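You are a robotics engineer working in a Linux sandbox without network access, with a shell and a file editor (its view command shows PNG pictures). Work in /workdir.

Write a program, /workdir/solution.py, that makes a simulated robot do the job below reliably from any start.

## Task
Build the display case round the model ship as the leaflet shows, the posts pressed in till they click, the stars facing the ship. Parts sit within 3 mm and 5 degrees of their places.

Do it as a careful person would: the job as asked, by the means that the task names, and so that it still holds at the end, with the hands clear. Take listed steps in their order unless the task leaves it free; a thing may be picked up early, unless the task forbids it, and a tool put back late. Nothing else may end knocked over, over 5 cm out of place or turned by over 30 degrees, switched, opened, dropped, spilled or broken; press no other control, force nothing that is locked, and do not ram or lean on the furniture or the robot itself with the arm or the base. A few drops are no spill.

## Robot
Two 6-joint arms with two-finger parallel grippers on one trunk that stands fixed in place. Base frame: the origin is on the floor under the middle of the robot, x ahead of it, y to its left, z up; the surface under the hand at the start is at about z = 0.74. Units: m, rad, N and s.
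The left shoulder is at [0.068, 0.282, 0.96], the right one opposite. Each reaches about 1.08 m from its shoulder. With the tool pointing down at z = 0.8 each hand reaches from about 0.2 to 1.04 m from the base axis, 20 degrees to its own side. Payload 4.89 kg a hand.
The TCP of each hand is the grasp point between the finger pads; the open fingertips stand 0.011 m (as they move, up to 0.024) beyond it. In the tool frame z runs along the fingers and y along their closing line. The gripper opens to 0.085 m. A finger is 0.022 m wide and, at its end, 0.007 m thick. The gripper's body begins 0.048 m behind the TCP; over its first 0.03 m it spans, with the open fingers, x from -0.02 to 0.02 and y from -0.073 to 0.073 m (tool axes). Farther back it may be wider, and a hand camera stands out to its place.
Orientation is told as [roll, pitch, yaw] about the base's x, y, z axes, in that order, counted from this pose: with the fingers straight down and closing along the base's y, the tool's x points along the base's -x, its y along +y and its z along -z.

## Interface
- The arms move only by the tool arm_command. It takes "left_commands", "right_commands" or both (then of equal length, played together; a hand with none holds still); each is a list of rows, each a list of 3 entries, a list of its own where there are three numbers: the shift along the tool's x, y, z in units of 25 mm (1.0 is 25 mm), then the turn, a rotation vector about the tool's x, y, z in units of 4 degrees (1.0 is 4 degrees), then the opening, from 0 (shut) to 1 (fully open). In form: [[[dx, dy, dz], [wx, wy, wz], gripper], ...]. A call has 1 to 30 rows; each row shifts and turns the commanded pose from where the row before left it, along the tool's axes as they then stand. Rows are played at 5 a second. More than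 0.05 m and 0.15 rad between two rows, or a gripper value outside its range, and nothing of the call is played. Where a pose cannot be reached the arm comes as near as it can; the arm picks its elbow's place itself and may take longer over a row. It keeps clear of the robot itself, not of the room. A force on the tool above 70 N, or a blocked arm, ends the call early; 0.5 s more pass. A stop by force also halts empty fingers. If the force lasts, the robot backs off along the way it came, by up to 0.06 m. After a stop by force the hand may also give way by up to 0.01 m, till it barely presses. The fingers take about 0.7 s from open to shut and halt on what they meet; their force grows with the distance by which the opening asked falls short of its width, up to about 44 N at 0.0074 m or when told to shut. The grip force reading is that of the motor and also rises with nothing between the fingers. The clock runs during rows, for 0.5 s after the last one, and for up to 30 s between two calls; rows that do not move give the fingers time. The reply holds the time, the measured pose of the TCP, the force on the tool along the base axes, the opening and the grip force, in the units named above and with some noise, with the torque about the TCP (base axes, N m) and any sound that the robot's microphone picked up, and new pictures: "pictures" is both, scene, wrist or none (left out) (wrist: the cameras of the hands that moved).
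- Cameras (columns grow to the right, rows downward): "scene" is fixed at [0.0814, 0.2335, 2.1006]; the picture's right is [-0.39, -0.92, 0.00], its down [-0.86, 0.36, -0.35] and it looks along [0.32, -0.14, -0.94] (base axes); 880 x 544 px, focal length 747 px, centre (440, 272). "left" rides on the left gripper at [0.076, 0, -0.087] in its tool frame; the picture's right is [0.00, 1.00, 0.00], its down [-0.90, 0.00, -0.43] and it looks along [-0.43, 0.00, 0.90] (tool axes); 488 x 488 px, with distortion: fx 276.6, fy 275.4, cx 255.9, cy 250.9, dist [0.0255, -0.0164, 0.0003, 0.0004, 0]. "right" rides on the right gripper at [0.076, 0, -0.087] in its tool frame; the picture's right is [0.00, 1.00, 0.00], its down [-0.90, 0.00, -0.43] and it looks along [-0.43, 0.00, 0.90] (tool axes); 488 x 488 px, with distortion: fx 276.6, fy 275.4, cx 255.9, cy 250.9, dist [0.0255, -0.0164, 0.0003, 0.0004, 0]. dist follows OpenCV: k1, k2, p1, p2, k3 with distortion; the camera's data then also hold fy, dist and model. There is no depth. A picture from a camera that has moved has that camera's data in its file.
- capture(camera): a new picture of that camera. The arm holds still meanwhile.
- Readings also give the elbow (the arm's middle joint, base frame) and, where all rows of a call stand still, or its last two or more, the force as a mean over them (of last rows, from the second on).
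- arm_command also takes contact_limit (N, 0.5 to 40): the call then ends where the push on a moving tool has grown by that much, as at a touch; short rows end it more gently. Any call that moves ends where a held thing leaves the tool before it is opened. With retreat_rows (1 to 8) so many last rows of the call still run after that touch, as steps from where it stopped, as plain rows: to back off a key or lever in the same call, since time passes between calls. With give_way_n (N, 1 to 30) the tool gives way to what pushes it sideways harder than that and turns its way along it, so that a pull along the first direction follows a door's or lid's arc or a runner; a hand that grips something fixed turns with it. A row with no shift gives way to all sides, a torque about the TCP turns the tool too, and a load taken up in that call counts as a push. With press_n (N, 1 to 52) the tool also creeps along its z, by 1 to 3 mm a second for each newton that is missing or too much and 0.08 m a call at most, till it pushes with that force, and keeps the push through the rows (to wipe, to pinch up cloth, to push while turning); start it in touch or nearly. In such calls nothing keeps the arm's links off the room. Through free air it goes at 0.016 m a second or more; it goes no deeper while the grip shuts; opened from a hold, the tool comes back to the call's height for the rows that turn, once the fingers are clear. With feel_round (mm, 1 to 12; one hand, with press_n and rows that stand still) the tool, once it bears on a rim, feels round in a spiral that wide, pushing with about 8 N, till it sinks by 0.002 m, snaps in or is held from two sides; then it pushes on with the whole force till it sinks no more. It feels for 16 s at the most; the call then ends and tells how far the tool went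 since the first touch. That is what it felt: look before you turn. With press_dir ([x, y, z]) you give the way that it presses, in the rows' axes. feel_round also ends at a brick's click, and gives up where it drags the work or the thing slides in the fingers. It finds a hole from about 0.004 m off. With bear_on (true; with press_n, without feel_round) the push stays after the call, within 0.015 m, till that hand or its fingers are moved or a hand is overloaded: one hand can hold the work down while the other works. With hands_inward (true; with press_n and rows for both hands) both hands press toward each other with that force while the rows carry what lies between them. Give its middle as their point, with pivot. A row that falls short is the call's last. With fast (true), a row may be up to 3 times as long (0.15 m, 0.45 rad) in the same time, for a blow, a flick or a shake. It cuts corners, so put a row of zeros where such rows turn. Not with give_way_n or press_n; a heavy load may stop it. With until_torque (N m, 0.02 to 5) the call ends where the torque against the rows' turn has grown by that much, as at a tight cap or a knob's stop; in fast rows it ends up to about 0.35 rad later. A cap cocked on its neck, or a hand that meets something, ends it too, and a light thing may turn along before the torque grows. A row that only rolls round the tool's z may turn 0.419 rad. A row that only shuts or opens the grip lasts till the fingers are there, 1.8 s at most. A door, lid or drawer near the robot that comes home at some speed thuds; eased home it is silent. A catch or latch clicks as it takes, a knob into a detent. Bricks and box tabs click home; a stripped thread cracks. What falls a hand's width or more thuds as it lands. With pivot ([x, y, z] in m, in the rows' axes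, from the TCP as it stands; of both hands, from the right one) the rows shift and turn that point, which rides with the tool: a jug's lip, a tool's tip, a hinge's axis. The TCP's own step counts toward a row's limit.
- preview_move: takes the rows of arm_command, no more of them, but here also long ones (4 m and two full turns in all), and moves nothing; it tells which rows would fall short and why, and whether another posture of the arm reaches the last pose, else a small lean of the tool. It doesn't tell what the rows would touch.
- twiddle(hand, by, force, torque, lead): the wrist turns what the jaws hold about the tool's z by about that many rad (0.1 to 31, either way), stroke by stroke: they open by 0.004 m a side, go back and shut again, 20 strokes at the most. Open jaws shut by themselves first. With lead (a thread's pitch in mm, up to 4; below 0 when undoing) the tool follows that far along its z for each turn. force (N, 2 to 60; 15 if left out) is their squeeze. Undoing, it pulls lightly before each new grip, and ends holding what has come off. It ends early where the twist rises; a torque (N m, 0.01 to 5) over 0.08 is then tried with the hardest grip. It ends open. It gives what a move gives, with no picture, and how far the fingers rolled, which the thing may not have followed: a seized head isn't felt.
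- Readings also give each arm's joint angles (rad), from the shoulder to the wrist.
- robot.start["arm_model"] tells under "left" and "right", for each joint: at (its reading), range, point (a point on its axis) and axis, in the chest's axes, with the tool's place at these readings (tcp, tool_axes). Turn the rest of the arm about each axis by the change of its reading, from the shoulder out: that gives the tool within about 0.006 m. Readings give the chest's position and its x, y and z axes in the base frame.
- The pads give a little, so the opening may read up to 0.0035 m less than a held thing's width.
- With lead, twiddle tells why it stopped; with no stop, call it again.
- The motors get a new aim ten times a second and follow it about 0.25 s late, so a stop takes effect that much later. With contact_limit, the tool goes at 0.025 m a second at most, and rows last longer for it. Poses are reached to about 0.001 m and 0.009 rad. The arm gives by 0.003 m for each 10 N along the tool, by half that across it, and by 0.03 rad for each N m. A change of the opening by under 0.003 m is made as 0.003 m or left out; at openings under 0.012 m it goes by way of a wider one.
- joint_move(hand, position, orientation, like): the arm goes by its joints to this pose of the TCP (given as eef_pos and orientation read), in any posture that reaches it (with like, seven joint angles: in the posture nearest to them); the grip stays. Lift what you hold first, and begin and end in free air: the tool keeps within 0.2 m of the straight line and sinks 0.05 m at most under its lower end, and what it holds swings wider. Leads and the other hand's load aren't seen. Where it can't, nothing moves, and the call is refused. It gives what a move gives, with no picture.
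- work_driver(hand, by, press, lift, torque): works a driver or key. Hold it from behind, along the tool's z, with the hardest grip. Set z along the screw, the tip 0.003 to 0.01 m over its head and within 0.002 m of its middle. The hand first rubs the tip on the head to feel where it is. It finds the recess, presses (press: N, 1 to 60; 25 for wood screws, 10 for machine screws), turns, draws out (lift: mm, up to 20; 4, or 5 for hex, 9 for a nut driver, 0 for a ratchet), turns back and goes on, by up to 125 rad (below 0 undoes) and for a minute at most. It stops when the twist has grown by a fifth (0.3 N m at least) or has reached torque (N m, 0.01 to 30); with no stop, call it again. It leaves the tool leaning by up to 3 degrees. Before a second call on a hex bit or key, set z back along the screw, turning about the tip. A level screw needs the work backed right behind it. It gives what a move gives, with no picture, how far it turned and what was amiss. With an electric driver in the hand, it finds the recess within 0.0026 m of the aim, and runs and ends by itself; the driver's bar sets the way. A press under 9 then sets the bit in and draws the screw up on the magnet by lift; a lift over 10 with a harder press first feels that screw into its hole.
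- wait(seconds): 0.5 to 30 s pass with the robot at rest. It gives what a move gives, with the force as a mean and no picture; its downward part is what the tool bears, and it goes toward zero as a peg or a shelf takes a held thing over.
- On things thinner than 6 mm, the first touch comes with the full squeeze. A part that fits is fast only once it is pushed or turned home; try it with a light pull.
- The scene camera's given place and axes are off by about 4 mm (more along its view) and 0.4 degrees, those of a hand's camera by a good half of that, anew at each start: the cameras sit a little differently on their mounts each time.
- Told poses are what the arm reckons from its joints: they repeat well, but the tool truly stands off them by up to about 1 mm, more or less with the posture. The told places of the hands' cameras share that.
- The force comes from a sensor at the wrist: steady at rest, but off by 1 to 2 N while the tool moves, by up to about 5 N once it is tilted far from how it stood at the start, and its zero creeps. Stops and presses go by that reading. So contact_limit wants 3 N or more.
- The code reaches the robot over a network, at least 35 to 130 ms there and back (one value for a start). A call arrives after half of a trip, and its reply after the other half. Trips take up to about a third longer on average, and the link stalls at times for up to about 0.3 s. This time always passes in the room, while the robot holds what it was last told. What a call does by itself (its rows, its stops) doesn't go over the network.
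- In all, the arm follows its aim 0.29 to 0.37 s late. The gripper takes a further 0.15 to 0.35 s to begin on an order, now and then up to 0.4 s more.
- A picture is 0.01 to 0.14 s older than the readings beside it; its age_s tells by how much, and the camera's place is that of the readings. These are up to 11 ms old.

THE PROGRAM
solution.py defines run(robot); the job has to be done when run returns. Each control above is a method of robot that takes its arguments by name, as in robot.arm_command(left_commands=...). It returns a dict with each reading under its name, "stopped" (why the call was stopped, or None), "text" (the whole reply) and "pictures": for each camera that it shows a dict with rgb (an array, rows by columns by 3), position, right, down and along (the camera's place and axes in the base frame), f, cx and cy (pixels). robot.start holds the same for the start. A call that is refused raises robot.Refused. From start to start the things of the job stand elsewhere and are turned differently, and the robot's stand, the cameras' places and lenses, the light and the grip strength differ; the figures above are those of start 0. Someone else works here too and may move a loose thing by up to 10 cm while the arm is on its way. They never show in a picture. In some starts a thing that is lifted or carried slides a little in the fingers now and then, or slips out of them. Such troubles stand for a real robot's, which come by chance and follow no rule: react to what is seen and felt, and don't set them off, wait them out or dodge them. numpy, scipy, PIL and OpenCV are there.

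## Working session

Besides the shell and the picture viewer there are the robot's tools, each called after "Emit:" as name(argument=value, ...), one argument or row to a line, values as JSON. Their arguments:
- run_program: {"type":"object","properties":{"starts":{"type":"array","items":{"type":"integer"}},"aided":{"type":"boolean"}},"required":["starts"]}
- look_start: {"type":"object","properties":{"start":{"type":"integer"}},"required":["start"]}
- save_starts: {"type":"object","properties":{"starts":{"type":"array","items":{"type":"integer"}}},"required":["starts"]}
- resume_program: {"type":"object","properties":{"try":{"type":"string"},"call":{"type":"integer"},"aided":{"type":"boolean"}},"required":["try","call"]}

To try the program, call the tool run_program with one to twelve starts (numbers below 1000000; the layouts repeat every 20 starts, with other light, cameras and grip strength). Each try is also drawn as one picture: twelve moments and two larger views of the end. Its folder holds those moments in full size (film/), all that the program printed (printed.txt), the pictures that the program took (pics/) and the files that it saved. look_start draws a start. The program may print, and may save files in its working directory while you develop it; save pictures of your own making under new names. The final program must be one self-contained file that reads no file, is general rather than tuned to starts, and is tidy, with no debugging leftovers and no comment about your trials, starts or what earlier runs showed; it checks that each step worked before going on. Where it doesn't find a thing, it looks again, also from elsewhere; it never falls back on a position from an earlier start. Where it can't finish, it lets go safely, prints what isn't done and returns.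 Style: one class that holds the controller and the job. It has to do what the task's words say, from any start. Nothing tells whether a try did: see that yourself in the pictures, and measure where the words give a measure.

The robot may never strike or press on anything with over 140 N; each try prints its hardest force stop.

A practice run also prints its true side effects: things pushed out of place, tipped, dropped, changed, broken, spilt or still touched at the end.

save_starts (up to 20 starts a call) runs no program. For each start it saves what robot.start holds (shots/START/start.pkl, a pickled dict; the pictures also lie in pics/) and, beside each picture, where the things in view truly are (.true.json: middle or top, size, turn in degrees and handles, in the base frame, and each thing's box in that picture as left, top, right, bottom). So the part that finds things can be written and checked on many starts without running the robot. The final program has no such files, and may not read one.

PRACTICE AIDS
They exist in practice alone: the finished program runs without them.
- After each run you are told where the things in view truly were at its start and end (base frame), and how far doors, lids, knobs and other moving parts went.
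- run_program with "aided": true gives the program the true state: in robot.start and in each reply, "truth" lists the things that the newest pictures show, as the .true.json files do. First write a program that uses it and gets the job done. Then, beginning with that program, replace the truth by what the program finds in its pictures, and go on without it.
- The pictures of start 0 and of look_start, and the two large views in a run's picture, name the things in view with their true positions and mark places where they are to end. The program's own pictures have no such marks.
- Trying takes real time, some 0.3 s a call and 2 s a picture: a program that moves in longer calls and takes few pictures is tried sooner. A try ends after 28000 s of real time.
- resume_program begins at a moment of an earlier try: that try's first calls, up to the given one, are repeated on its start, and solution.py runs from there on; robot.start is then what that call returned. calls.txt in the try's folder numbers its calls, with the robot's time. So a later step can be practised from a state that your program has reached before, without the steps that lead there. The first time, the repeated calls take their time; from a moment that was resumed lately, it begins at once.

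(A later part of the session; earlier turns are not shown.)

```bash
cd /workdir && cp dev/solution_v6_tested.py solution.py && md5sum solution.py && cat dev/build.sh dev/ed.py && ls runs | tail -8 && cat dev/src/10_head.py
```

```text
bcfba352271b407cb331d37f7b3d4de5  solution.py
#!/bin/bash
# usage: build.sh [dev tail files...]  -> solution.py ; always also dev/prog.py (plain)
cd /workdir
python3 - "$@" <<'P'
import sys,glob
parts=[open(f).read().rstrip('\n') for f in sorted(glob.glob('dev/src/*.py'))]
src='\n\n'.join(parts)+'\n'
open('dev/prog.py','w').write(src)
if sys.argv[1:]!=['-']:
    open('solution.py','w').write(src+''.join('\n\n'+open(f).read() for f in sys.argv[1:]))
P
import glob
def rep(*pairs):
    files={f:open(f).read() for f in sorted(glob.glob('/workdir/dev/src/*.py'))}
    for a,b in zip(pairs[::2],pairs[1::2]):
        hits=[f for f,s in files.items() for _ in range(s.count(a))]
        assert len(hits)==1,(len(hits),a)
        files[hits[0]]=files[hits[0]].replace(a,b)
    for f,s in files.items(): open(f,'w').write(s)
030_start255
031_start14
032_start14
033_start14
034_start14
035_start14
036_start14
037_start14
"""Builds the display case round the model ship: ship, posts, starry panel, clear panels, cover.

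Things are found by laying edge models of them over the pictures. Each hand first feels the plinth's height and
fits its camera to it. Every part is looked at before it is taken and again over its place, is lowered by touch,
and is checked once it is let go. A part that has been moved or has slipped out is searched for and taken again.
Poses are 4 x 4 matrices in m; the models are drawn in mm.
"""
import contextlib
import functools
import itertools

import cv2
import numpy as np
from numpy.linalg import inv, norm
from scipy.optimize import linear_sum_assignment
from scipy.spatial import ConvexHull
from scipy.spatial.transform import Rotation

MM, DEG = 0.001, np.pi / 180
MM_DEG = np.repeat([MM, DEG], 3)
HANDS = ('left', 'right')
DOWN = np.diag([-1.0, 1.0, -1.0, 1.0])  # the tool with its fingers down and its camera toward the robot
HERE = np.eye(4)
STILL = [0.0, 0.0, 0.0]
CORNERS = ((1, 1), (-1, 1), (1, -1), (-1, -1))
TABLE = 0.74  # rough height; the hands measure it
HALF_WIDTH = 0.6  # the table stands in a corner: the arms stay within its width
LINK_RADIUS = 0.065
FULL_OPENING = 0.085
GIVE = 0.53 * MM  # how far the arm's aim sinks under the tool for each newton of push
CELL = 0.003
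GRID = np.mgrid[0.26:1.14:CELL, -HALF_WIDTH:HALF_WIDTH:CELL, 0:1].transpose(1, 2, 3, 0)[:, :, 0]


# ----- Poses -----

def pose(x=0.0, y=0.0, z=0.0, yaw=0.0, pitch=0.0, roll=0.0):
    T = np.eye(4)
    T[:3, :3], T[:3, 3] = Rotation.from_euler('xyz', [roll, pitch, yaw]).as_matrix(), (x, y, z)
    return T


def step(twist):
    """The pose that a shift and a rotation vector make; also for an array of them."""
    twist = np.array(twist, float)
    T = np.tile(HERE, (*twist.shape[:-1], 1, 1))
    T[..., :3, :3], T[..., :3, 3] = Rotation.from_rotvec(twist[..., 3:]).as_matrix(), twist[..., :3]
    return T


def twist_of(T):
    return np.r_[T[:3, 3], Rotation.from_matrix(T[:3, :3]).as_rotvec()]


def apply(T, points):
    return np.asarray(points) @ T[:3, :3].T + T[:3, 3]


def shifted(T, x=0.0, y=0.0, z=0.0):
    """The pose moved along the base's axes."""
    T = T.copy()
    T[:3, 3] += x, y, z
    return T


def at_height(T, z):
    return shifted(T, z=z - T[2, 3])


def heading(tool):
    """A tool's turn about the vertical; also for an array of tool poses."""
    T = tool @ DOWN
    return np.arctan2(T[..., 1, 0] - T[..., 0, 1], T[..., 0, 0] + T[..., 1, 1])


def lean(tool):
    """The level rotation vector by which a tool leans after its turn about the vertical."""
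    return twist_of(tool @ DOWN @ pose(yaw=-heading(tool)))[3:]


def effort(tools):
    """How awkward tool poses are: it grows with their lean and their turn, and is huge where they face backward."""
    tilt, turn = np.arccos(np.clip(-tools[..., 2, 2], -1, 1)) / DEG, heading(tools)
    return tilt ** 2 / 60 + 3 * np.abs(turn + 0.1) + 1000 * (np.abs(turn) > 165 * DEG)


def blend(a, b, shares):
    """Tool poses between two others; they never turn through the back, where the wrist ends."""
    start, end = (np.r_[T[:3, 3], lean(T), STILL, 0, 0, heading(T)] for T in (a, b))
    between = start + np.multiply.outer(shares, end - start)
    return step(between[..., :6]) @ step(between[..., 6:]) @ DOWN


def line(corners, stride, turn):
    """Tool poses along straight legs, at most stride (m) and turn (rad) apart; the first corner is left out."""
    poses = []
    for a, b in zip(corners, corners[1:]):
        angle = abs(heading(b) - heading(a)) + norm(lean(b) - lean(a))
        count = np.ceil(max(norm((b - a)[:3, 3]) / stride, angle / turn, 1e-6))
        poses += list(blend(a, b, np.arange(1, count + 1) / count))
    return poses


def distinct(features, radius, count):
    """The indices of the first so many rows that are more than a radius apart."""
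    free, chosen = np.ones(len(features), bool), []
    while free.any() and len(chosen) < count:
        chosen.append(free.argmax())
        free &= norm(features - features[chosen[-1]], axis=1) > radius
    return chosen


# ----- Models -----

def box(x0, x1, y0, y1, z0, z1):
    return [(x, y, z) for x in (x0, x1) for y in (y0, y1) for z in (z0, z1)]


def prism(outline, y0, y1):
    return [(x, y, z) for x, z in outline for y in (y0, y1)]


def slope(x0, x1, y0, y1, z0):
    return prism([(x0, z0), (x0, z0 + 1.7), (x1, z0 + 9.6), (x1, z0)], y0, y1)


def ring(x, y, z, radius, count):
    return [(x + radius * np.cos(a), y + radius * np.sin(a), z) for a in np.arange(count) * 2 * np.pi / count]


def oblong(half_x, half_y, z):
    return [(half_x * a, half_y * b, z) for a, b in ((1, 1), (-1, 1), (-1, -1), (1, -1))]


def model(solids=(), clear=(), marks=(), piece=10, faint=12.0, channels=np.eye(3)):
    """Face planes, edges and short edge pieces of convex solids, each given by its corners in mm.

    Clear solids hide nothing and show all their edges; marks are mere outlines. An edge counts as seen
    where the picture, mixed by channels, changes across it by about faint or more.
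    """
    hulls, edges = [], []
    for corners, opaque in [(c, True) for c in solids] + [(c, False) for c in clear]:
        corners = np.unique(np.array(corners, float), axis=0)
        planes = np.unique(ConvexHull(corners).equations.round(5) + 0.0, axis=0)
        hulls.append(planes * [1, 1, 1, MM])
        on = np.abs(corners @ planes[:, :3].T + planes[:, 3]) < 0.02
        for i, j in itertools.combinations(range(len(planes)), 2):
            ends = corners[on[:, i] & on[:, j]]
            if len(ends) == 2:
                edges.append((*ends, planes[i, :3] * opaque, planes[j, :3] * opaque))
    for outline in marks:
        edges += [(a, b, STILL, STILL) for a, b in zip(np.array(outline), np.roll(outline, 1, 0))]
    pieces = []
    for a, b, n1, n2 in edges:
        count = int(np.ceil(norm(b - a) / piece))
        pieces += [((a + (b - a) * (k + 0.5) / count) * MM, (b - a) / count / 2 * MM, n1, n2) for k in range(count)]
    faces = max(map(len, hulls), default=1)
    hulls = np.reshape([np.resize(planes, (faces, 4)) for planes in hulls], (-1, faces, 4))
    wires = np.array(edges)[:, :2] * MM
    return dict(zip(('mid', 'half', 'n1', 'n2'), np.transpose(pieces, (1, 0, 2))), solids=solids, wires=wires,
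                hulls=hulls, opaque=hulls[:len(solids)], low=wires.min((0, 1)), high=wires.max((0, 1)),
                channels=channels / faint)


def pierced(hulls, starts, ends, margin=0.0):
    """Which straight lines run through any of some convex hulls, these grown by a margin."""
    near, far = (hulls[..., :3] @ points.T + hulls[..., 3:] - margin for points in (starts, ends))
    cross = near / np.where(near == far, 1e-9, near - far)
    enter = np.where(near > 0, np.where(far < 0, cross, 2), 0).max(1)
    leave = np.where((far > 0) & (near <= 0), cross, 1).min(1)
    return (enter < leave).any(0)


def crosses(wires, thing, margin):
    """Whether any of some straight lines comes within a margin of a thing (model, pose)."""
    shape, wires = thing[0], apply(inv(thing[1]), wires)
    wires = wires[np.all((wires.max(1) > shape['low'] - margin) & (wires.min(1) < shape['high'] + margin), axis=1)]
    return len(wires) > 0 and pierced(shape['hulls'], wires[:, 0], wires[:, 1], margin).any()


def collide(first, second, margin):
    return any(crosses(apply(T, shape['wires']), other, margin)
               for (shape, T), other in ((first, second), (second, first)))


def fingertips(width):
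    """How far the fingertips stand beyond the TCP at an opening, in m."""
    return (23.5 - 12.5 * min(max(width, 0) / FULL_OPENING, 1) ** 2.5) * MM


@functools.lru_cache(None)
def gripper_model(width_mm, whole):
    """Fingers, links and palm in the tool frame; whole adds the camera and the wrist."""
    half, tip = width_mm / 2, fingertips(width_mm * MM) / MM
    solids = [box(-22, 22, -45, 45, -100, -46)]
    for s in (1, -1):
        solids.append(box(-11, 11, s * half, s * (half + 7), tip - 38, tip))
        solids.append(box(-8, 8, s * half, s * (half + 11), tip - 8, tip - 8)
                      + box(-12, 12, s * half, s * (half + 14), tip - 32, tip - 32))
        solids.append(box(-20, 20, s * half, s * (half + 24), tip - 33, tip - 33)
                      + box(-20, 20, s * min(half, 20), s * (50 + 0.6 * half), -75, -75))
    if whole:
        solids += [box(-60, 102, -38, 38, -125, -70), box(-50, 50, -50, 50, -300, -100)]
    return model(solids)


# ----- The things of the job; x points to the back of the table, y to the left -----

RACK_HEIGHT = 23.5
RACKS = [pose(x * MM, 225 * MM) for x in (-75, -25, 25, 75)]
HOLDERS = [pose(-100 * MM, y * MM, 16 * MM) for y in (-165, -225, -285, -345)]
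RAILS = pose(50 * MM, -250 * MM, 10 * MM)
BOARD_EDGE = -0.15
FORECOURT = pose(-0.21, 0.02, -0.009, 90 * DEG)  # the table in front of the board
ROUND_THE_RACKS = [[], [(-0.2, 0.39, 0)], [(0, 0.45, 0), (-0.2, 0.39, 0)]]  # low ways to the forecourt

BOARD = model([box(x + s * 2.1, x + s * 10, 185, 265, 0, RACK_HEIGHT) for x in (-75, -25, 25, 75) for s in (1, -1)]
              + [box(-115, -85, y - 15, y + 15, 0, 16) for y in (-165, -225, -285, -345)]
              + [box(-20, 120, y - 5, y + 5, 0, 9.6) for y in (-205, -295)], marks=[oblong(144, 414, 0)], piece=15)
TABLE_TOP = model([box(-500, 500, -700, 700, -60, -9), box(-150, 150, -420, 420, -9, 0)], piece=20)
LEAFLET = model([prism([(157, -9), (298, 256), (352, -9)], -212, 212)], piece=20)
PLINTH = model([box(-72, 72, -102, 102, -24, 0), box(-6, 6, -9, 9, 0, 18), box(-2.5, 2.5, -6, 6, 18, 27)])
PLINTH_RIM = model(marks=[oblong(72, 102, -1.5)], faint=6, channels=np.array([[-1.0], [2.0], [-1.0]]))
SHIP = model([slope(-56.3, -32.3, -8, 8, 0), box(-32.3, 39.7, -8, 8, 0, 9.6), slope(-32.3, -16.3, -8, 8, 9.6),
              box(-16.3, 23.7, -8, 8, 9.6, 19.2), box(23.7, 39.7, -8, 8, 9.6, 19.2),
              slope(-16.3, -0.3, -8, 8, 19.2), box(-0.3, 23.7, -8, 8, 19.2, 28.8)]
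             + [slope(-24.3, -8.3, s * 24, s * 40, 0) for s in (1, -1)]
             + [box(-8.3, 39.7, s * 24, s * 40, 0, 9.6) for s in (1, -1)]
             + [box(-0.3, 23.7, s * 8, s * 32, 9.6, 12.8) for s in (1, -1)], piece=8)
POST = model([box(a * 1.6, a * 8, b * 1.6, b * 8, 0, 87.7) + box(a * 3.3, a * 8, b * 3.3, b * 8, 91, 91)
              for a, b in CORNERS] + [box(-3, 3, -3, 3, 0, 88), box(-5, 5, -5, 5, -12, 0),
                                      box(-1.8, 1.8, -1.8, 1.8, 88, 95) + [(0, 0, 100)]])
COVER = model([ring(0, 0, 4, 11.1, 16) + ring(0, 0, 25.3, 11.1, 16)], [box(-68, 68, -98, 98, 0, 3)],
              [ring(56 * a, 86 * b, 3, 2.9, 8) for a, b in CORNERS], piece=15, faint=4)

# Coloured spots (colour, weight, place in mm) that a thing is first searched by; the best score is 1.
SHIP_SPOTS = [('red', 0.25, (12, 0, 29)), ('red', 0.25, (-16, 32, 6)), ('red', 0.25, (-16, -32, 6)),
              ('blue', 0.25, (-8, 0, 25))]
PLINTH_SPOTS = [('green', weight / 16, (a * u * (72 + margin), b * v * (102 + margin), 0))
                for weight, margin in ((1, 10), (-1, -10))
                for a, b in CORNERS for u, v in ((1, 0.25), (1, 0.75), (0.25, 1), (0.75, 1))]
PLANET = np.array([[-1.5, -45, 60]]) * MM  # on the starry side of the starry panel

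HALF_TURN = pose(yaw=np.pi)
QUARTER_TURNS = [pose(yaw=k * np.pi / 2) for k in range(4)]
PANEL_TURNS = [HERE, HALF_TURN, pose(z=0.09, roll=np.pi), pose(z=0.09, pitch=np.pi)]


def holds(width, spots, yaws, pitches, rolls=(0,), depths=(0,)):
    """Tool poses on a part, and their costs: the fingertips lie some depth beyond a spot and the tool leans
    about that (mm and degrees). The first spot, yaw and depth are the best."""
    costs, tools = [], []
    for (i, spot), (j, yaw), (k, depth), pitch, roll in itertools.product(
            enumerate(spots), enumerate(yaws), enumerate(depths), pitches, rolls):
        costs.append(4 * i + j + 4 * k + 3 * abs(roll))
        tools.append(pose(*np.multiply(spot, MM), yaw * DEG) @ DOWN @ pose(pitch=pitch * DEG, roll=roll * DEG)
                     @ pose(z=depth * MM - fingertips(width)))
    return np.array(costs), np.array(tools)


# What is known of each kind of part:
#   body: half the size of the box that it is searched by when it has fallen, in mm
#   turns: the turns that leave it the same
#   rests: poses in which it can lie on the table and be taken up again
#   holds, width, opening: the ways to grip it, its width there, the opening to come with
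#   looks: where it is looked at from, as shifts of the grip along the tool's axes
#   loose, slide: how far it may be off where it waits, and in the fingers (mm and degrees, as for fit)
#   play: how far it can slide down before it leaves the fingers
#   depth, slack: how deep it goes into its place, and how far over that it may stop and still have gone in
#   top, gap: a point on its top for the fingertips to push on, and their opening for that
#   forces: the pushes, in N, that are tried in turn to get it home
SHIP_KIND = dict(
    shape=SHIP, turns=[HERE], width=0.016, opening=0.034, looks=[(0, 0, -0.11), (0, 0, -0.04)],
    holds=holds(0.016, [(0, 0, 15.2), (-13, 0, 15.2), (-13, 0, 18.2), (-28, 0, 9.2)], (0, 180), range(-40, 41, 8),
                range(-24, 25, 6)),
    loose=(4, 4, 3, 4, 4, 4), slide=(2, 0.5, 3, 3, 3, 0.5), play=0.015, depth=0.009, slack=0.005,
    top=(0.006, 0, 0.0305), gap=0.0, forces=(8,))
POST_KIND = dict(
    shape=POST, body=(8, 8, 45.5), turns=QUARTER_TURNS, width=0.016, opening=0.026, looks=[(0, 0, -0.055)],
    holds=holds(0.016, [(0, 0, z) for z in (62, 74, 45, 84, 28, 10)], (0,), range(-180, 180, 15), depths=(4.3, 0, -2)),
    rests=[pose(z=0.008, yaw=yaw * DEG, pitch=np.pi / 2) @ pose(z=-0.045) for yaw in range(0, 360, 45)],
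    loose=(1.5, 1.5, 0.5, 0.3, 0.3, 1), slide=(0.3, 0.2, 5, 0.1, 0.5, 0.2), play=0.033, depth=0.012, slack=0.005,
    top=(0, 0, 0.091), gap=0.007, forces=(8, 14, 20, 26, 33, 41, 50))
COVER_KIND = dict(
    shape=COVER, body=(68, 98, 1.5), turns=[HERE, HALF_TURN], width=0.022, opening=0.047, looks=[(0, 0, -0.05)],
    holds=holds(0.022, [(0, 0, 7), (0, 0, 12)], (0, 45, -45, 90, -90), range(-45, 46, 15)),
    loose=(3, 3, 0.5, 0.2, 0.2, 2), slide=(0.7, 0.2, 1.5, 0.2, 1, 1), play=0.02, depth=0.01, slack=0.004,
    top=(0, 0, 0.0253), gap=0.0, forces=(5,))


def panel_kind(half, clear=True):
    """What is known of a panel of this half length, in mm."""
    plate = [box(-1.5, 1.5, -half, half, 0, 90)]
    spots = [(0, 0, 52.5), (0, 0, 68)] + [(0, s * (half - inset), z)
                                          for inset, z in ((28, 62), (24, 45), (15, 75)) for s in (1, -1)]
    return dict(
        shape=model(clear=plate, piece=15, faint=4) if clear else model(plate, piece=15, faint=6),
        body=(1.5, half, 45), turns=PANEL_TURNS if clear else [HERE], width=0.003, opening=0.016,
        looks=[(0, 0.045, -0.06)], holds=holds(0.003, spots, (-90, 90), range(-90, 91, 15)),
        loose=(0.7, 2, 0.3, 0.1, 0.5, 0.3), slide=None, play=0.032, depth=0.093, slack=0.04,
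        top=(0, 0, 0.09), gap=0.0, forces=(5,))


# The parts in the leaflet's order, with the hand that takes each and its place on the plinth.
PARTS = {
    'ship': dict(SHIP_KIND, hand='left', place=pose(0, 0, 0.018, 90 * DEG)),
    'back left post': dict(POST_KIND, hand='left', place=pose(0.056, 0.086)),
    'front left post': dict(POST_KIND, hand='right', place=pose(-0.056, 0.086)),
    'back right post': dict(POST_KIND, hand='right', place=pose(0.056, -0.086)),
    'front right post': dict(POST_KIND, hand='right', place=pose(-0.056, -0.086)),
    'starry panel': dict(panel_kind(82, clear=False), hand='left', place=pose(0.056, 0)),
    'right panel': dict(panel_kind(52), hand='left', place=pose(0, -0.086, yaw=90 * DEG)),
    'left panel': dict(panel_kind(52), hand='left', place=pose(0, 0.086, yaw=90 * DEG)),
    'front panel': dict(panel_kind(82), hand='left', place=pose(-0.056, 0)),
    'cover': dict(COVER_KIND, hand='right', place=pose(0, 0, 0.091)),
}
POSTS = [name for name in PARTS if name.endswith('post')]
PANELS = [name for name in PARTS if name.endswith('panel')]
SHAPES = dict({name: part['shape'] for name, part in PARTS.items()}, board=BOARD, plinth=PLINTH)

PARKED = {'left': pose(0.42, 0.39, 1.03) @ DOWN, 'right': pose(0.42, -0.39, 1.03) @ DOWN}
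ELBOW_ROOM = 0.21  # how far the working arm stays from the parked hand
FREE_AIR = (0.58, 0.0, 1.15)
OVERHEAD = TABLE + 0.21  # a height of the tool that clears all things on the board
LOOKOUTS = [(0.62, 0), (0.62, 0.3), (0.62, -0.3), (0.42, 0.15), (0.42, -0.15), (0.8, 0.35), (0.8, -0.35)]
STATIONS = [(-0.02, 0, 0), (-0.05, 0.1, 0), (-0.12, 0, 0), (-0.05, -0.1, 0), (-0.03, 0, 70), (-0.03, 0, -70)]
CLOSE_STATIONS = [(0, 0, -100), (0, 0, -35), (0, 0, 35), (0, 0, 100)]  # x, y and yaw of the tool about a place
# A fit begins with random trials at these scales and ends with least squares on edges within these widths (pixels).
FIT_ROUNDS = [((1, 0.5, 0.25, 0.1), 0), ((0.5, 0.2, 0.08), 0), ((), 1.5), ((), 1), ((), 0.7), ((), 0.7)]
ATTEMPTS = 14


class CaseBuilder:
    """Drives the two arms and does the job. A step that fails raises RuntimeError and is tried again."""

    def __init__(self, robot):
        self.robot = robot
        self.reading = robot.start
        self.level = dict.fromkeys(HANDS, 0.0)  # added to each arm's told height, so that both agree at the plinth
        self.aim = {hand: self.tool(hand) for hand in HANDS}
        self.opening = dict.fromkeys(HANDS, FULL_OPENING)
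        self.mount = {name: inv(self.carrier(name)) @ self.told_camera(picture)
                      for name, picture in robot.start['pictures'].items()}
        self.hand = 'left'  # the hand at work; the other one is parked
        self.held = None  # name of the part in that hand
        self.grasp = None  # that part's pose in the tool frame
        self.at = {}  # poses of the things found, but for the held one
        self.lost = {}  # last poses of the things that have to be searched for
        self.sightings = {}  # close views of the parts that were found again
        self.stand = {}  # where each part can be set down, in the board's frame
        self.home = set()  # the parts that were heard or felt to go home
        self.done = set()  # those that were also seen in their places
        self.fumbles = 0  # how often in a row a part could not be taken
        self.tries = 0  # how often the held part has been brought to its place
        self.clicked = False
        self.random = np.random.default_rng(0)
```

Emit:
run_program(
  starts=[256],
)

```text
start 256: the program ran to its end; ended at 524 s after 281 calls; force stops 0; side effects: none; picture: runs/038_start256/film.png
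truly, at the start (base frame, m): model ship middle [0.745, 0.395, 0.764], turned -171.0 degrees; short clear panel middle [0.603, 0.225, 0.794], turned -90.0 degrees; short clear panel middle [0.653, 0.225, 0.794], turned -90.0 degrees; long clear panel middle [0.703, 0.225, 0.794], turned -90.0 degrees; starry panel middle [0.753, 0.225, 0.794], turned -90.0 degrees; clear cover middle [0.728, -0.25, 0.772], turned -90.0 degrees; corner post middle [0.578, -0.165, 0.808], turned -90.0 degrees; corner post middle [0.578, -0.225, 0.808], turned -90.0 degrees; corner post middle [0.578, -0.285, 0.808], turned -90.0 degrees; corner post middle [0.578, -0.345, 0.808], turned -90.0 degrees; black plinth middle [0.673, 0.0, 0.774], turned -90.0 degrees; project board middle [0.678, 0.0, 0.756], turned -90.0 degrees; leaflet middle [0.933, 0.0, 0.873], turned -90.0 degrees
truly, at the end (base frame, m): model ship middle [0.674, -0.007, 0.806], turned -90.0 degrees; short clear panel middle [0.674, 0.087, 0.818], turned -1.0 degrees; short clear panel middle [0.673, -0.085, 0.818], turned -1.0 degrees; long clear panel middle [0.617, 0.001, 0.818], turned -90.0 degrees; starry panel middle [0.73, 0.0, 0.818], turned -91.0 degrees; clear cover middle [0.674, 0.001, 0.877], turned -91.0 degrees; corner post middle [0.73, 0.087, 0.817], turned -90.0 degrees; corner post middle [0.618, 0.088, 0.817], turned -90.0 degrees; corner post middle [0.729, -0.085, 0.817], turned -90.0 degrees; corner post middle [0.617, -0.084, 0.817], turned -90.0 degrees
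The display case is built.
```

```bash
cd /workdir && cat dev/src/30_move.py dev/src/50_job.py
```

```text
    # ----- Arms -----

    def tool(self, hand=None):
        hand = hand or self.hand
        roll, pitch, yaw = self.reading[hand + '_orientation']
        return shifted(pose(*self.reading[hand + '_eef_pos'], yaw, pitch, roll) @ DOWN, z=self.level[hand])

    def width(self, hand=None):
        return self.reading[(hand or self.hand) + '_grip_width']

    def held_pose(self):
        return self.tool() @ self.grasp

    def rest(self, count):
        return [[STILL, STILL, self.opening[self.hand] / FULL_OPENING]] * count

    def lose(self, name, trouble):
        """Notes that a part has to be searched for, and ends the step."""
        self.lost[name] = self.at.pop(name)
        self.home.discard(name)
        self.done.discard(name)
        raise RuntimeError(f'the {name} {trouble}')

    def command(self, rows, **options):
        """Plays rows on the working hand; tells whether a touch ended them. Notes clicks and slips."""
        self.reading = self.robot.arm_command(**{self.hand + '_commands': rows}, **options)
        stopped = self.reading['stopped']
        self.clicked |= any(sound in str(self.reading.get('heard')) for sound in ('snap', 'click'))
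        if stopped:
            self.aim[self.hand] = self.tool()
        if self.held and self.width() < PARTS[self.held]['width'] / 2:
            name, self.at[self.held], self.held = self.held, self.held_pose(), None
            self.lose(name, 'slipped out of the fingers')
        if stopped and not options.keys() & {'contact_limit', 'press_n'}:
            raise RuntimeError(stopped)
        return bool(stopped)

    def rows_through(self, poses):
        steps = [twist_of(inv(a) @ b) for a, b in zip(poses, poses[1:])]
        return [[(s[:3] / 0.025).tolist(), (s[3:] / (4 * DEG)).tolist(), self.rest(1)[0][2]] for s in steps]

    def move(self, *corners, stride=0.035, touch=None):
        """Goes through tool poses in straight legs; with touch (N) it stops at a contact and tells so."""
        poses = [self.aim[self.hand]] + line([self.aim[self.hand], *corners], stride, 0.12)
        rows = self.rows_through(poses) + self.rest(0 if touch else 1)
        for k in range(0, len(rows), 30):
            if self.command(rows[k:k + 30], **({'contact_limit': touch} if touch else {})):
                return True
            self.aim[self.hand] = poses[:k + 31][-1]
        if norm((self.tool() - corners[-1])[:3, 3]) > 0.008:
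            self.aim[self.hand] = self.tool()
            raise RuntimeError('the arm fell short')
        return False

    def settle_on(self, goal, point):
        """Feels its way to a tool pose and trims it till a point of the tool frame stands where it should;
        tells whether a touch stopped it."""
        if self.move(goal, stride=0.005, touch=6):
            return True
        for _ in range(3):
            miss = apply(goal, point) - apply(self.tool(), point)
            if norm(miss * [1, 1, 0.5]) > 0.5 * MM:
                self.move(shifted(self.aim[self.hand], *0.7 * miss))
        return False

    def rise(self, height, **options):
        return self.move(shifted(self.aim[self.hand], z=height), **options)

    def draw_back(self, length):
        self.move(self.aim[self.hand] @ pose(z=-length), stride=0.015)

    def set_opening(self, width):
        if width != self.opening[self.hand]:
            self.opening[self.hand] = width
            self.command(self.rest(1))

    def press(self, force, rows=4, **options):
        """Pushes down with a force and keeps the push."""
        aim = self.aim[self.hand]
        self.command(self.rest(rows), press_n=force, press_dir=(-self.tool()[2, :3]).tolist(), **options)
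        push = max(self.reading[self.hand + '_wrist_force'][2], 0)
        self.aim[self.hand] = at_height(self.tool() if options else aim, self.tool()[2, 3] - GIVE * push)

    def rub(self, goal, force, direction):
        """Goes a short way across a direction, toward a tool pose, and keeps up a push in that direction."""
        start = self.tool()
        goal = shifted(goal, *direction * (direction @ (start - goal)[:3, 3]))
        self.command(self.rows_through([start, *line([start, goal], 0.005, 0.05)]), press_n=force,
                     press_dir=(direction @ start[:3, :3]).tolist())
        self.aim[self.hand] = self.tool()

    def chain(self, hand, angles):
        """The joints' points and axes and the tool's pose at some joint angles."""
        arm, T, home = self.robot.start['arm_model'][hand], np.eye(4), np.eye(4)
        T[:3] = np.c_[np.transpose(self.robot.start['chest axes']), self.robot.start['chest position']]
        T[2, 3] += self.level[hand]
        home[:3] = np.c_[np.transpose(arm['tool_axes']), arm['tcp']]
        points, axes = np.array(arm['point']), np.array(arm['axis'])
        for k, turn in enumerate(step(np.c_[0 * axes, axes * (angles - arm['at'])[:, None]])):
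            turn = shifted(turn, *points[k] - apply(turn, points[k]))
            points[k], axes[k], T = apply(T, points[k]), T[:3, :3] @ axes[k], T @ turn
        return points, axes, T @ home

    def obstacles(self, *leave_out):
        fixtures = [(shape, self.at['board']) for shape in (TABLE_TOP, LEAFLET) if 'board' in self.at]
        return self.things(*leave_out) + fixtures

    def in_reach(self, hand, corners, check_way=False):
        """Whether the arm can take up tool poses in turn: well within its joints' ranges, with its wrist bent,
        within the table's width and with its links off all things and off the parked hand."""
        angles = np.array(self.reading[hand + '_joint angles'], float)
        low, high = np.array(self.robot.start['arm_model'][hand]['range']).T
        parked = PARKED['right' if hand == 'left' else 'left'][:2, 3]
        for corner, start in zip(corners, [self.aim[hand], *corners]):
            way = line([start, corner], 0.08, 0.4)
            for T in way:
                for _ in range(8):
                    points, axes, tool = self.chain(hand, angles)
                    miss = np.r_[(T - tool)[:3, 3], twist_of(T @ inv(tool))[3:]]
                    if norm(miss) < 1e-3:
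                        break
                    J = np.r_[np.cross(axes, tool[:3, 3] - points).T, axes.T]
                    change = J.T @ np.linalg.solve(J @ J.T + 1e-4 * np.eye(6), miss)
                    angles = np.clip(angles + change / max(1, np.abs(change).max() / 0.4), low, high)
                if check_way or T is way[-1]:
                    spare = np.minimum(angles - low, high - angles)[high > low].min()
                    gripper = apply(T, gripper_model(50, True)['wires'])
                    side = max(points[3:, 1].max() + LINK_RADIUS, gripper[..., 1].max())
                    room = norm(np.r_[points[4:, :2], [T[:2, 3]]] - parked, axis=1).min()
                    links = np.stack([points[3:5], points[4:6]], 1)
                    if (norm(miss) > 1e-3 or spare < 0.1 or abs(axes[4] @ axes[6]) > 0.94
                            or side > HALF_WIDTH or room < ELBOW_ROOM
                            or any(crosses(links, thing, LINK_RADIUS) for thing in self.obstacles())):
                        return False
        return True

    def is_clear(self, tools, width, margin, load=(), leave_out=None):
        """Whether the hand at this opening, with a load [(model, pose in the tool)], keeps off all things."""
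        moving = [(gripper_model(round(width / MM), True), HERE), *load]
        return not any(collide((shape, tool @ within), thing, margin)
                       for tool in tools for shape, within in moving for thing in self.obstacles(leave_out))

    def travel(self, goal, detours=((),)):
        """Goes to a height that is clear of all things (with a load, the lowest), across, and on to the goal.

        A load is given room to slide down. detours are lists of places on the board that the way may lead through.
        """
        start = self.aim[self.hand] = blend(self.aim[self.hand], self.tool(), 0.5)  # keeps the aim from drifting
        width, load = self.opening[self.hand], []
        if self.held:
            part = PARTS[self.held]
            width = part['width']
            load = [(part['shape'], inv(T) @ shifted(T, z=0.005 - part['play']) @ self.grasp) for T in (start, goal)]
            load.append((part['shape'], self.grasp))
        low, high = sorted((start[2, 3], goal[2, 3]))
        under, over = list(np.arange(low, high, 0.02)), list(np.arange(high, high + 0.25, 0.01))
        for z, via in itertools.product(under + over if self.held else over + under[::-1], detours):
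            places = np.array([start[:3, 3], *(apply(self.at['board'], place) for place in via), goal[:3, 3]])
            covered = np.cumsum(np.r_[0, norm(np.diff(places[:, :2], axis=0), axis=1) + 1e-9])
            across = blend(start, goal, covered / covered[-1])
            across[:, :2, 3], across[:, 2, 3] = places[:, :2], z
            if (self.is_clear(line(across, 0.016, 0.1), width, 0.01, load)
                    and self.in_reach(self.hand, [*across, goal], check_way=True)):
                self.move(*across, goal)
                return
        raise RuntimeError('no clear way')

    def unwind(self):
        """Frees an arm that has got stuck: up as far as it will go, then by its joints to its first posture."""
        self.aim[self.hand] = self.tool()
        with contextlib.suppress(RuntimeError):
            self.rise(max(FREE_AIR[2] - self.tool()[2, 3], 0))
        if self.tool()[2, 3] > OVERHEAD + 0.1:
            self.reading = self.robot.joint_move(hand=self.hand, position=list(FREE_AIR), orientation=STILL,
                                                 like=list(self.robot.start[self.hand + '_joint angles']))
            self.aim[self.hand] = self.tool()

    def use(self, hand):
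        if hand != self.hand:
            self.travel(PARKED[self.hand])
            self.hand = hand
    # ----- The job -----

    def place_of(self, name):
        return self.at['plinth'] @ PARTS[name]['place']

    def stand_of(self, name):
        return self.at['board'] @ self.stand[name]

    def targets(self, name):
        """The poses in which a part is in its place, those in which it is on its stand, and any on the table."""
        turns, rests = PARTS[name]['turns'], PARTS[name].get('rests', ())
        targets = [self.place_of(name) @ turns, self.stand_of(name) @ [*turns, HALF_TURN]]
        return targets + [self.at['board'] @ FORECOURT @ rest @ turns for rest in rests]

    @staticmethod
    def hover(name):
        """How far over its place a part hangs free, even if it has slid down in the fingers."""
        return PARTS[name]['depth'] + PARTS[name]['play'] + 0.006

    def serves(self, hand, name, tool, backs, spare):
        """Whether a hand can take up a pose on a part, and the poses over it and back from it, with height to spare."""
        tools = [tool, *(tool @ pose(*back) for back in [(0, 0, -0.02), (0, 0, -0.05), *backs])]
        raised = [shifted(T, z=spare) for T in [shifted(tool, z=self.hover(name)), *tools[2:]]]
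        return self.is_clear(tools, PARTS[name]['opening'], 0.5 * MM) and self.in_reach(hand, [tool, *raised])

    def plan_placing(self, hand, name, targets, hold, spare=0.0):
        """The easiest of the targets that a hand with this hold on a part can bring it to, if any."""
        for target in targets[np.argsort(effort(targets @ hold))]:
            if effort(target @ hold) < 150 and self.serves(hand, name, target @ hold, (), spare):
                return target
        return None

    def plan_grasp(self, name):
        """The easiest hand and tool pose to take a part with, so that it can go to its place or else be set down
        for a better grip; None and None if there are none. After repeated fumbles other grips get their chance."""
        part, ways = PARTS[name], self.targets(name)
        costs, holds = part['holds']
        tools = (self.at[name] @ part['turns'])[:, None] @ holds
        onward = [effort(targets[:, None] @ holds).min(0) + (0, 40, 150)[min(k, 2)] for k, targets in enumerate(ways)]
        costs = costs + effort(tools) + np.array(onward)[:, None]
        costs = np.add.outer([30.0 * (hand != part['hand']) for hand in HANDS], costs)
        costs += np.random.default_rng(self.fumbles).uniform(0, 10 * max(self.fumbles - 2, 0), costs.shape)
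        spare = 0.03 / self.fumbles
        can_take = functools.cache(lambda side, k: self.serves(HANDS[side], name, tools[k], part['looks'], spare))
        for side, way, turn, hold in np.argwhere(costs < 300)[np.argsort(costs[costs < 300])]:
            if (can_take(side, (turn, hold))
                    and self.plan_placing(HANDS[side], name, ways[way], holds[hold], 0.012) is not None):
                self.at[name] = self.at[name] @ part['turns'][turn]
                return HANDS[side], tools[turn, hold]
        return None, None

    def draw(self, name, places, opening):
        """Sets the fingertips on a lying part and draws it through level poses that begin just over it;
        tells whether there was room for that."""
        tools = [place @ pose(z=fingertips(opening)) @ DOWN for place in places]
        way, grasp = line(tools, 0.015, 0.15), inv(tools[0]) @ shifted(self.at[name], z=0.003)
        if not (self.is_clear(tools[:1], opening, 0) and self.is_clear(way, opening, 0, [(SHAPES[name], grasp)], name)
                and self.in_reach(self.hand, tools, check_way=True)):
            return False
        self.set_opening(opening)
        self.travel(tools[0])
        for tool in way:
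            if self.reading[self.hand + '_wrist_force'][2] < 2:
                self.rise(-0.04, stride=0.003, touch=3)
                self.press(4, rows=2)
            self.rub(tool, 4, DOWN[:3, 2])
        self.at[name] = tools[-1] @ grasp
        self.rise(0.04, stride=0.01)
        return True

    def draw_aside(self, name):
        """Draws a lying post away from what it lies against."""
        middle = self.at[name] @ pose(z=0.045)
        over = pose(*middle[:3, 3], np.arctan2(middle[1, 2], middle[0, 2]) % np.pi - np.pi / 2) @ pose(z=0.014)
        any(self.draw(name, [over @ pose(0.005 * side), over @ pose(0.035 * side)], 0.0) for side in (1, -1))

    def stand_up(self, name, x, y):
        """With one finger pushes a flat panel against the board's edge and swings it upright about that."""
        def tool(angle, radius=0.09):
            tip = foot @ pose(pitch=angle * DEG) @ pose(-radius, 0, 1.2 * MM)
            return tip @ pose(pitch=(-angle - 7 + angle / 13) * DEG) @ pose(0.02, 0, fingertips(0.04), -90 * DEG) @ DOWN
        foot = self.at['board'] @ pose(BOARD_EDGE, y, -0.009)
        self.set_opening(0.04)
        self.travel(shifted(tool(0, BOARD_EDGE - x + 0.06), z=0.02))
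        self.rise(-0.03, stride=0.002, touch=3)
        self.move(at_height(tool(0, 0.085), self.aim[self.hand][2, 3]), stride=0.003, touch=5)
        miss = (self.tool() - tool(0))[:3, 3]
        if norm(miss) < 0.004:
            foot = shifted(foot, *miss)
            for angle in np.arange(0, 89, 8):
                self.rub(tool(angle), 5, (foot @ pose(pitch=max(angle - 4, 0) * DEG))[:3, 0])
            self.at[name] = foot @ pose(-1.5 * MM, yaw=np.pi * (self.at[name][2, 0] < 0))
        self.rise(0.03, stride=0.004)

    def retrieve(self, name):
        """Draws a lying panel to the table in front of the board, its top edge to the robot, or stands it up there."""
        middle = inv(self.at['board']) @ self.at[name] @ pose(z=0.045)
        x, y, z = middle[:3, 3]
        skew = min((np.arctan2(-T[1, 2], -T[0, 2]) for T in middle @ PARTS[name]['turns']), key=abs)
        if x < BOARD_EDGE - 0.044 and -0.2 < y < 0.32 and abs(skew) < 10 * DEG:
            self.stand_up(name, x, y)
            return
        for side, turn, (opening, spot) in itertools.product(
                sorted(np.arange(-0.2, 0.21, 0.02), key=abs), (np.clip(skew, -np.pi / 2, np.pi / 2), 0),
                ((0.07, 0), (0.02, -0.03), (0.02, 0.03))):
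            lane = BOARD_EDGE - 0.11
            end = np.clip(y + side + np.copysign(0.17 * turn, 0.1 - y - side), -0.15, 0.28)
            places = [pose(*place, z + 0.02, yaw) @ pose(y=spot) for *place, yaw in
                      ((x, y, turn), (x, y + side, turn), (lane, y + side, turn), (lane, end, 0))]
            if self.draw(name, self.at['board'] @ places, opening):
                return

    def approach(self, name, back):
        """Brings the best hand to a pose back from its grip on a part, and gives that grip's tool pose."""
        hand, tool = self.plan_grasp(name)
        if hand is None:
            if name in POSTS:
                self.draw_aside(name)
            elif name in PANELS:
                self.retrieve(name)
            self.lose(name, 'lay where no hand could take it')
        self.use(hand)
        self.set_opening(PARTS[name]['opening'])
        self.travel(tool @ pose(*back))
        return tool

    def fetch(self, name):
        """Looks at a part, grips it and lifts it."""
        part, views = PARTS[name], self.sightings.pop(name, [])
        self.fumbles += 1
        for look in part['looks']:
            self.approach(name, look)
            views.append(self.look())
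            self.locate(name, views, part['loose'])
        tool = self.approach(name, (0, 0, -0.05))
        if (self.settle_on(tool @ pose(z=-0.045), STILL)
                or self.move(self.aim[self.hand] @ pose(z=0.045), stride=0.005, touch=5)):
            self.draw_back(0.04)
            self.lose(name, 'could not be reached for something in the way')
        self.set_opening(0.0)
        if not 0.6 < self.width() / part['width'] < 1.6:
            self.set_opening(part['opening'])
            self.draw_back(0.05)
            self.lose(name, 'was not between the fingers')
        grasp = inv(tool) @ self.at.pop(name)
        if name == 'ship':  # the pads turn it square to them
            grasp = step(np.r_[STILL, np.cross(grasp[:3, 1], [0, np.sign(grasp[1, 1]), 0])]) @ grasp
            grasp[1, 3] = 0
        self.grasp = step(twist_of(inv(self.tool()) @ tool) * [1, 0, 1, 0, 1, 0]) @ grasp
        self.held, self.fumbles, self.tries = name, 0, 0
        self.home.discard(name)
        self.rise(0.02, stride=0.008)

    def holding_at(self, T, height):
        """The tool's pose with the held part at a height over a pose."""
        return shifted(T, z=height) @ inv(self.grasp)

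    def hover_over(self, T):
        """Carries the held part over a pose, looks, and fits the part anew: it may have slid in the fingers."""
        name, part = self.held, PARTS[self.held]
        if name == 'ship' and norm((self.held_pose() - self.at['plinth'])[:2, 3]) > 0.25:
            self.travel(self.holding_at(shifted(T, *(self.stand_of(name) - T)[:3, 3]), 0.035), ROUND_THE_RACKS)
        self.travel(self.holding_at(T, self.hover(name)))
        view = self.look()
        if part['slide']:
            pads = shifted(self.held_pose(), *(self.tool() @ pose(z=0.018) - self.held_pose())[:3, 3])
            fits = [self.fit_thing(name, shifted(self.held_pose(), z=-drop), [view], part['slide'], pads)
                    for drop in np.arange(-0.006, part['play'], 0.003)]
            found, support = max(fits, key=lambda fit: fit[1])
            if support > 0.5:
                self.grasp = inv(self.tool()) @ found
        return view

    def lower_into(self, T, feel):
        """Lowers the held part into a pose by touch; with feel it searches round where it is stopped.
        Returns how far over the pose it has ended."""
        part = PARTS[self.held]
        foot = apply(self.grasp, [0, 0, part['shape']['low'][2]])
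        if not self.settle_on(self.holding_at(T, part['depth'] + 0.005), foot):
            self.rise(-part['depth'] - 0.01, stride=0.003, touch=5)
        if feel and self.held not in PANELS and (self.held_pose() - T)[2, 3] > part['slack']:
            self.press(8, rows=2, feel_round=3)
        return (self.held_pose() - T)[2, 3]

    def let_go(self, T):
        """Takes the push off without lifting, opens the fingers and draws them back."""
        name = self.held
        self.move(at_height(self.aim[self.hand], self.tool()[2, 3] - 0.7 * MM))
        self.held, self.at[name] = None, T
        self.set_opening(PARTS[name]['opening'])
        self.draw_back(0.05)

    def set_down(self):
        """Puts the held part on its stand or else on the table in front of the board, if need be just as it is held."""
        name = self.held
        stands = (self.plan_placing(self.hand, name, targets, inv(self.grasp)) for targets in self.targets(name)[1:])
        stand = next((T for T in stands if T is not None), None)
        if stand is None:
            corners = apply(self.held_pose(), SHAPES[name]['wires']).reshape(-1, 3)
            base = np.r_[corners[:, :2].mean(0), corners[:, 2].min()]
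            stand = shifted(self.held_pose(), *(self.at['board'] @ FORECOURT)[:3, 3] - base)
        self.hover_over(stand)
        for aside in (0, 1, -1, 2, -2, 0):
            if self.lower_into(stand @ pose(aside * MM), feel=True) < min(PARTS[name]['slack'], 0.8 * RACK_HEIGHT * MM):
                break
        self.let_go(stand)

    def seat(self, name):
        """Puts the held part in its place; if its grip does not serve, it is set down to be taken afresh."""
        part = PARTS[name]
        place = self.plan_placing(self.hand, name, self.targets(name)[0], inv(self.grasp))
        self.tries += 1
        if place is None or self.tries > 3:
            self.set_down()
            self.lose(name, 'was set down for a new grip')
        within = inv(self.at['plinth']) @ place
        self.follow_plinth(self.hover_over(place), place)
        place, self.clicked = self.at['plinth'] @ within, False
        if self.lower_into(place, feel=self.tries > 1) > part['slack']:
            self.rise(0.015, stride=0.005)
            raise RuntimeError(f'the {name} did not go in')
        for force in part['forces'][:4 if norm(lean(self.tool())) < 10 * DEG else 1]:
            if not self.clicked and (self.held_pose() - place)[2, 3] > -0.003:
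                self.press(force)
        down = self.clicked if name in POSTS else abs((self.held_pose() - place)[2, 3]) < 1.5 * MM
        self.let_go(place)
        if down:
            self.home.add(name)

    def push_home(self, name):
        """Pushes on the top of a part with the fingertips, and so feels whether it is down."""
        part = PARTS[name]
        self.use(part['hand'])
        top = self.place_of(name) @ pose(*part['top']) @ pose(z=fingertips(part['gap']))
        tools = top @ QUARTER_TURNS @ DOWN
        tool = tools[np.abs(heading(tools) - heading(self.tool())).argmin()]
        self.travel(shifted(tool, z=0.02))
        self.set_opening(part['gap'])
        self.clicked = False
        touched = self.settle_on(shifted(tool, z=0.014), [0, 0, 0.02]) or self.rise(-0.02, stride=0.003, touch=4)
        for force in part['forces']:
            if touched and not self.clicked and (self.tool() - tool)[2, 3] < 0.008:
                self.press(force)
        height = (self.tool() - tool)[2, 3]
        self.rise(0.03, stride=0.01)
        if not self.clicked and abs(height) > 1.5 * MM:
            self.lose(name, f'was felt {height / MM:.0f} mm off its height')
        self.home.add(name)

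    def is_in(self, name):
        """Whether a part has gone into its place, though maybe not yet all the way down."""
        errors = [twist_of(inv(place) @ self.at[name]) for place in self.targets(name)[0]]
        return any(norm(e[:2]) < 0.003 and abs(e[2]) < PARTS[name]['slack'] and norm(e[3:]) < 5 * DEG for e in errors)

    def inspect(self, name):
        """Looks from above whether a part is in its place, and whether the ship is still in its own."""
        self.travel(self.at['plinth'] @ pose(z=0.16) @ DOWN)
        self.set_opening(FULL_OPENING)
        view = self.look()
        self.follow_plinth(view, self.at['plinth'])
        for checked in [name] + ['ship'] * (name not in ('ship', 'cover')):
            spread = (0.7, 0.4, 1, 0.1, 0.5, 0.3) if checked in PANELS else np.multiply(PARTS[checked]['loose'], 0.5)
            self.locate(checked, [view], spread)
            if checked in PANELS:
                self.orient_panel(checked, [view], self.at[checked])
            if not self.is_in(checked):
                self.lose(checked, 'is not in its place')
            self.at[checked] = self.place_of(checked)
            self.done.add(checked)

    def undone(self):
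        return [name for name in PARTS if name not in self.done]

    def install_next(self):
        """Gets the first part that is not yet in its place there, from whatever state it is in."""
        for name in list(self.lost):
            self.find_again(name)
        name = self.held or self.undone()[0]
        if not self.held and not self.is_in(name):
            self.fetch(name)
        if self.held:
            self.seat(name)
        if name not in self.home:
            self.push_home(name)
        self.inspect(name)

    def persist(self, action):
        """Tries a step till it works; tells whether it did."""
        stuck = False
        for _ in range(ATTEMPTS):
            before = self.tool()
            try:
                if stuck:
                    self.unwind()
                action()
                return True
            except (RuntimeError, ValueError, self.robot.Refused) as trouble:
                print(f"{self.reading['t']:.0f} s: {trouble}")
                stuck = norm((self.tool() - before)[:3, 3]) < 0.01
        return False

    def build(self):
        """Does the whole job; however far it gets, it puts down what it holds, parks the hand and reports."""
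        going = self.persist(self.survey)
        while going and self.undone():
            going = self.persist(self.install_next)
        self.persist(lambda: self.held and self.set_down())
        self.persist(lambda: self.travel(PARKED[self.hand]))
        print('Not done: ' + ', '.join(self.undone()) if self.undone() else 'The display case is built.')


def run(robot):
    CaseBuilder(robot).build()
```

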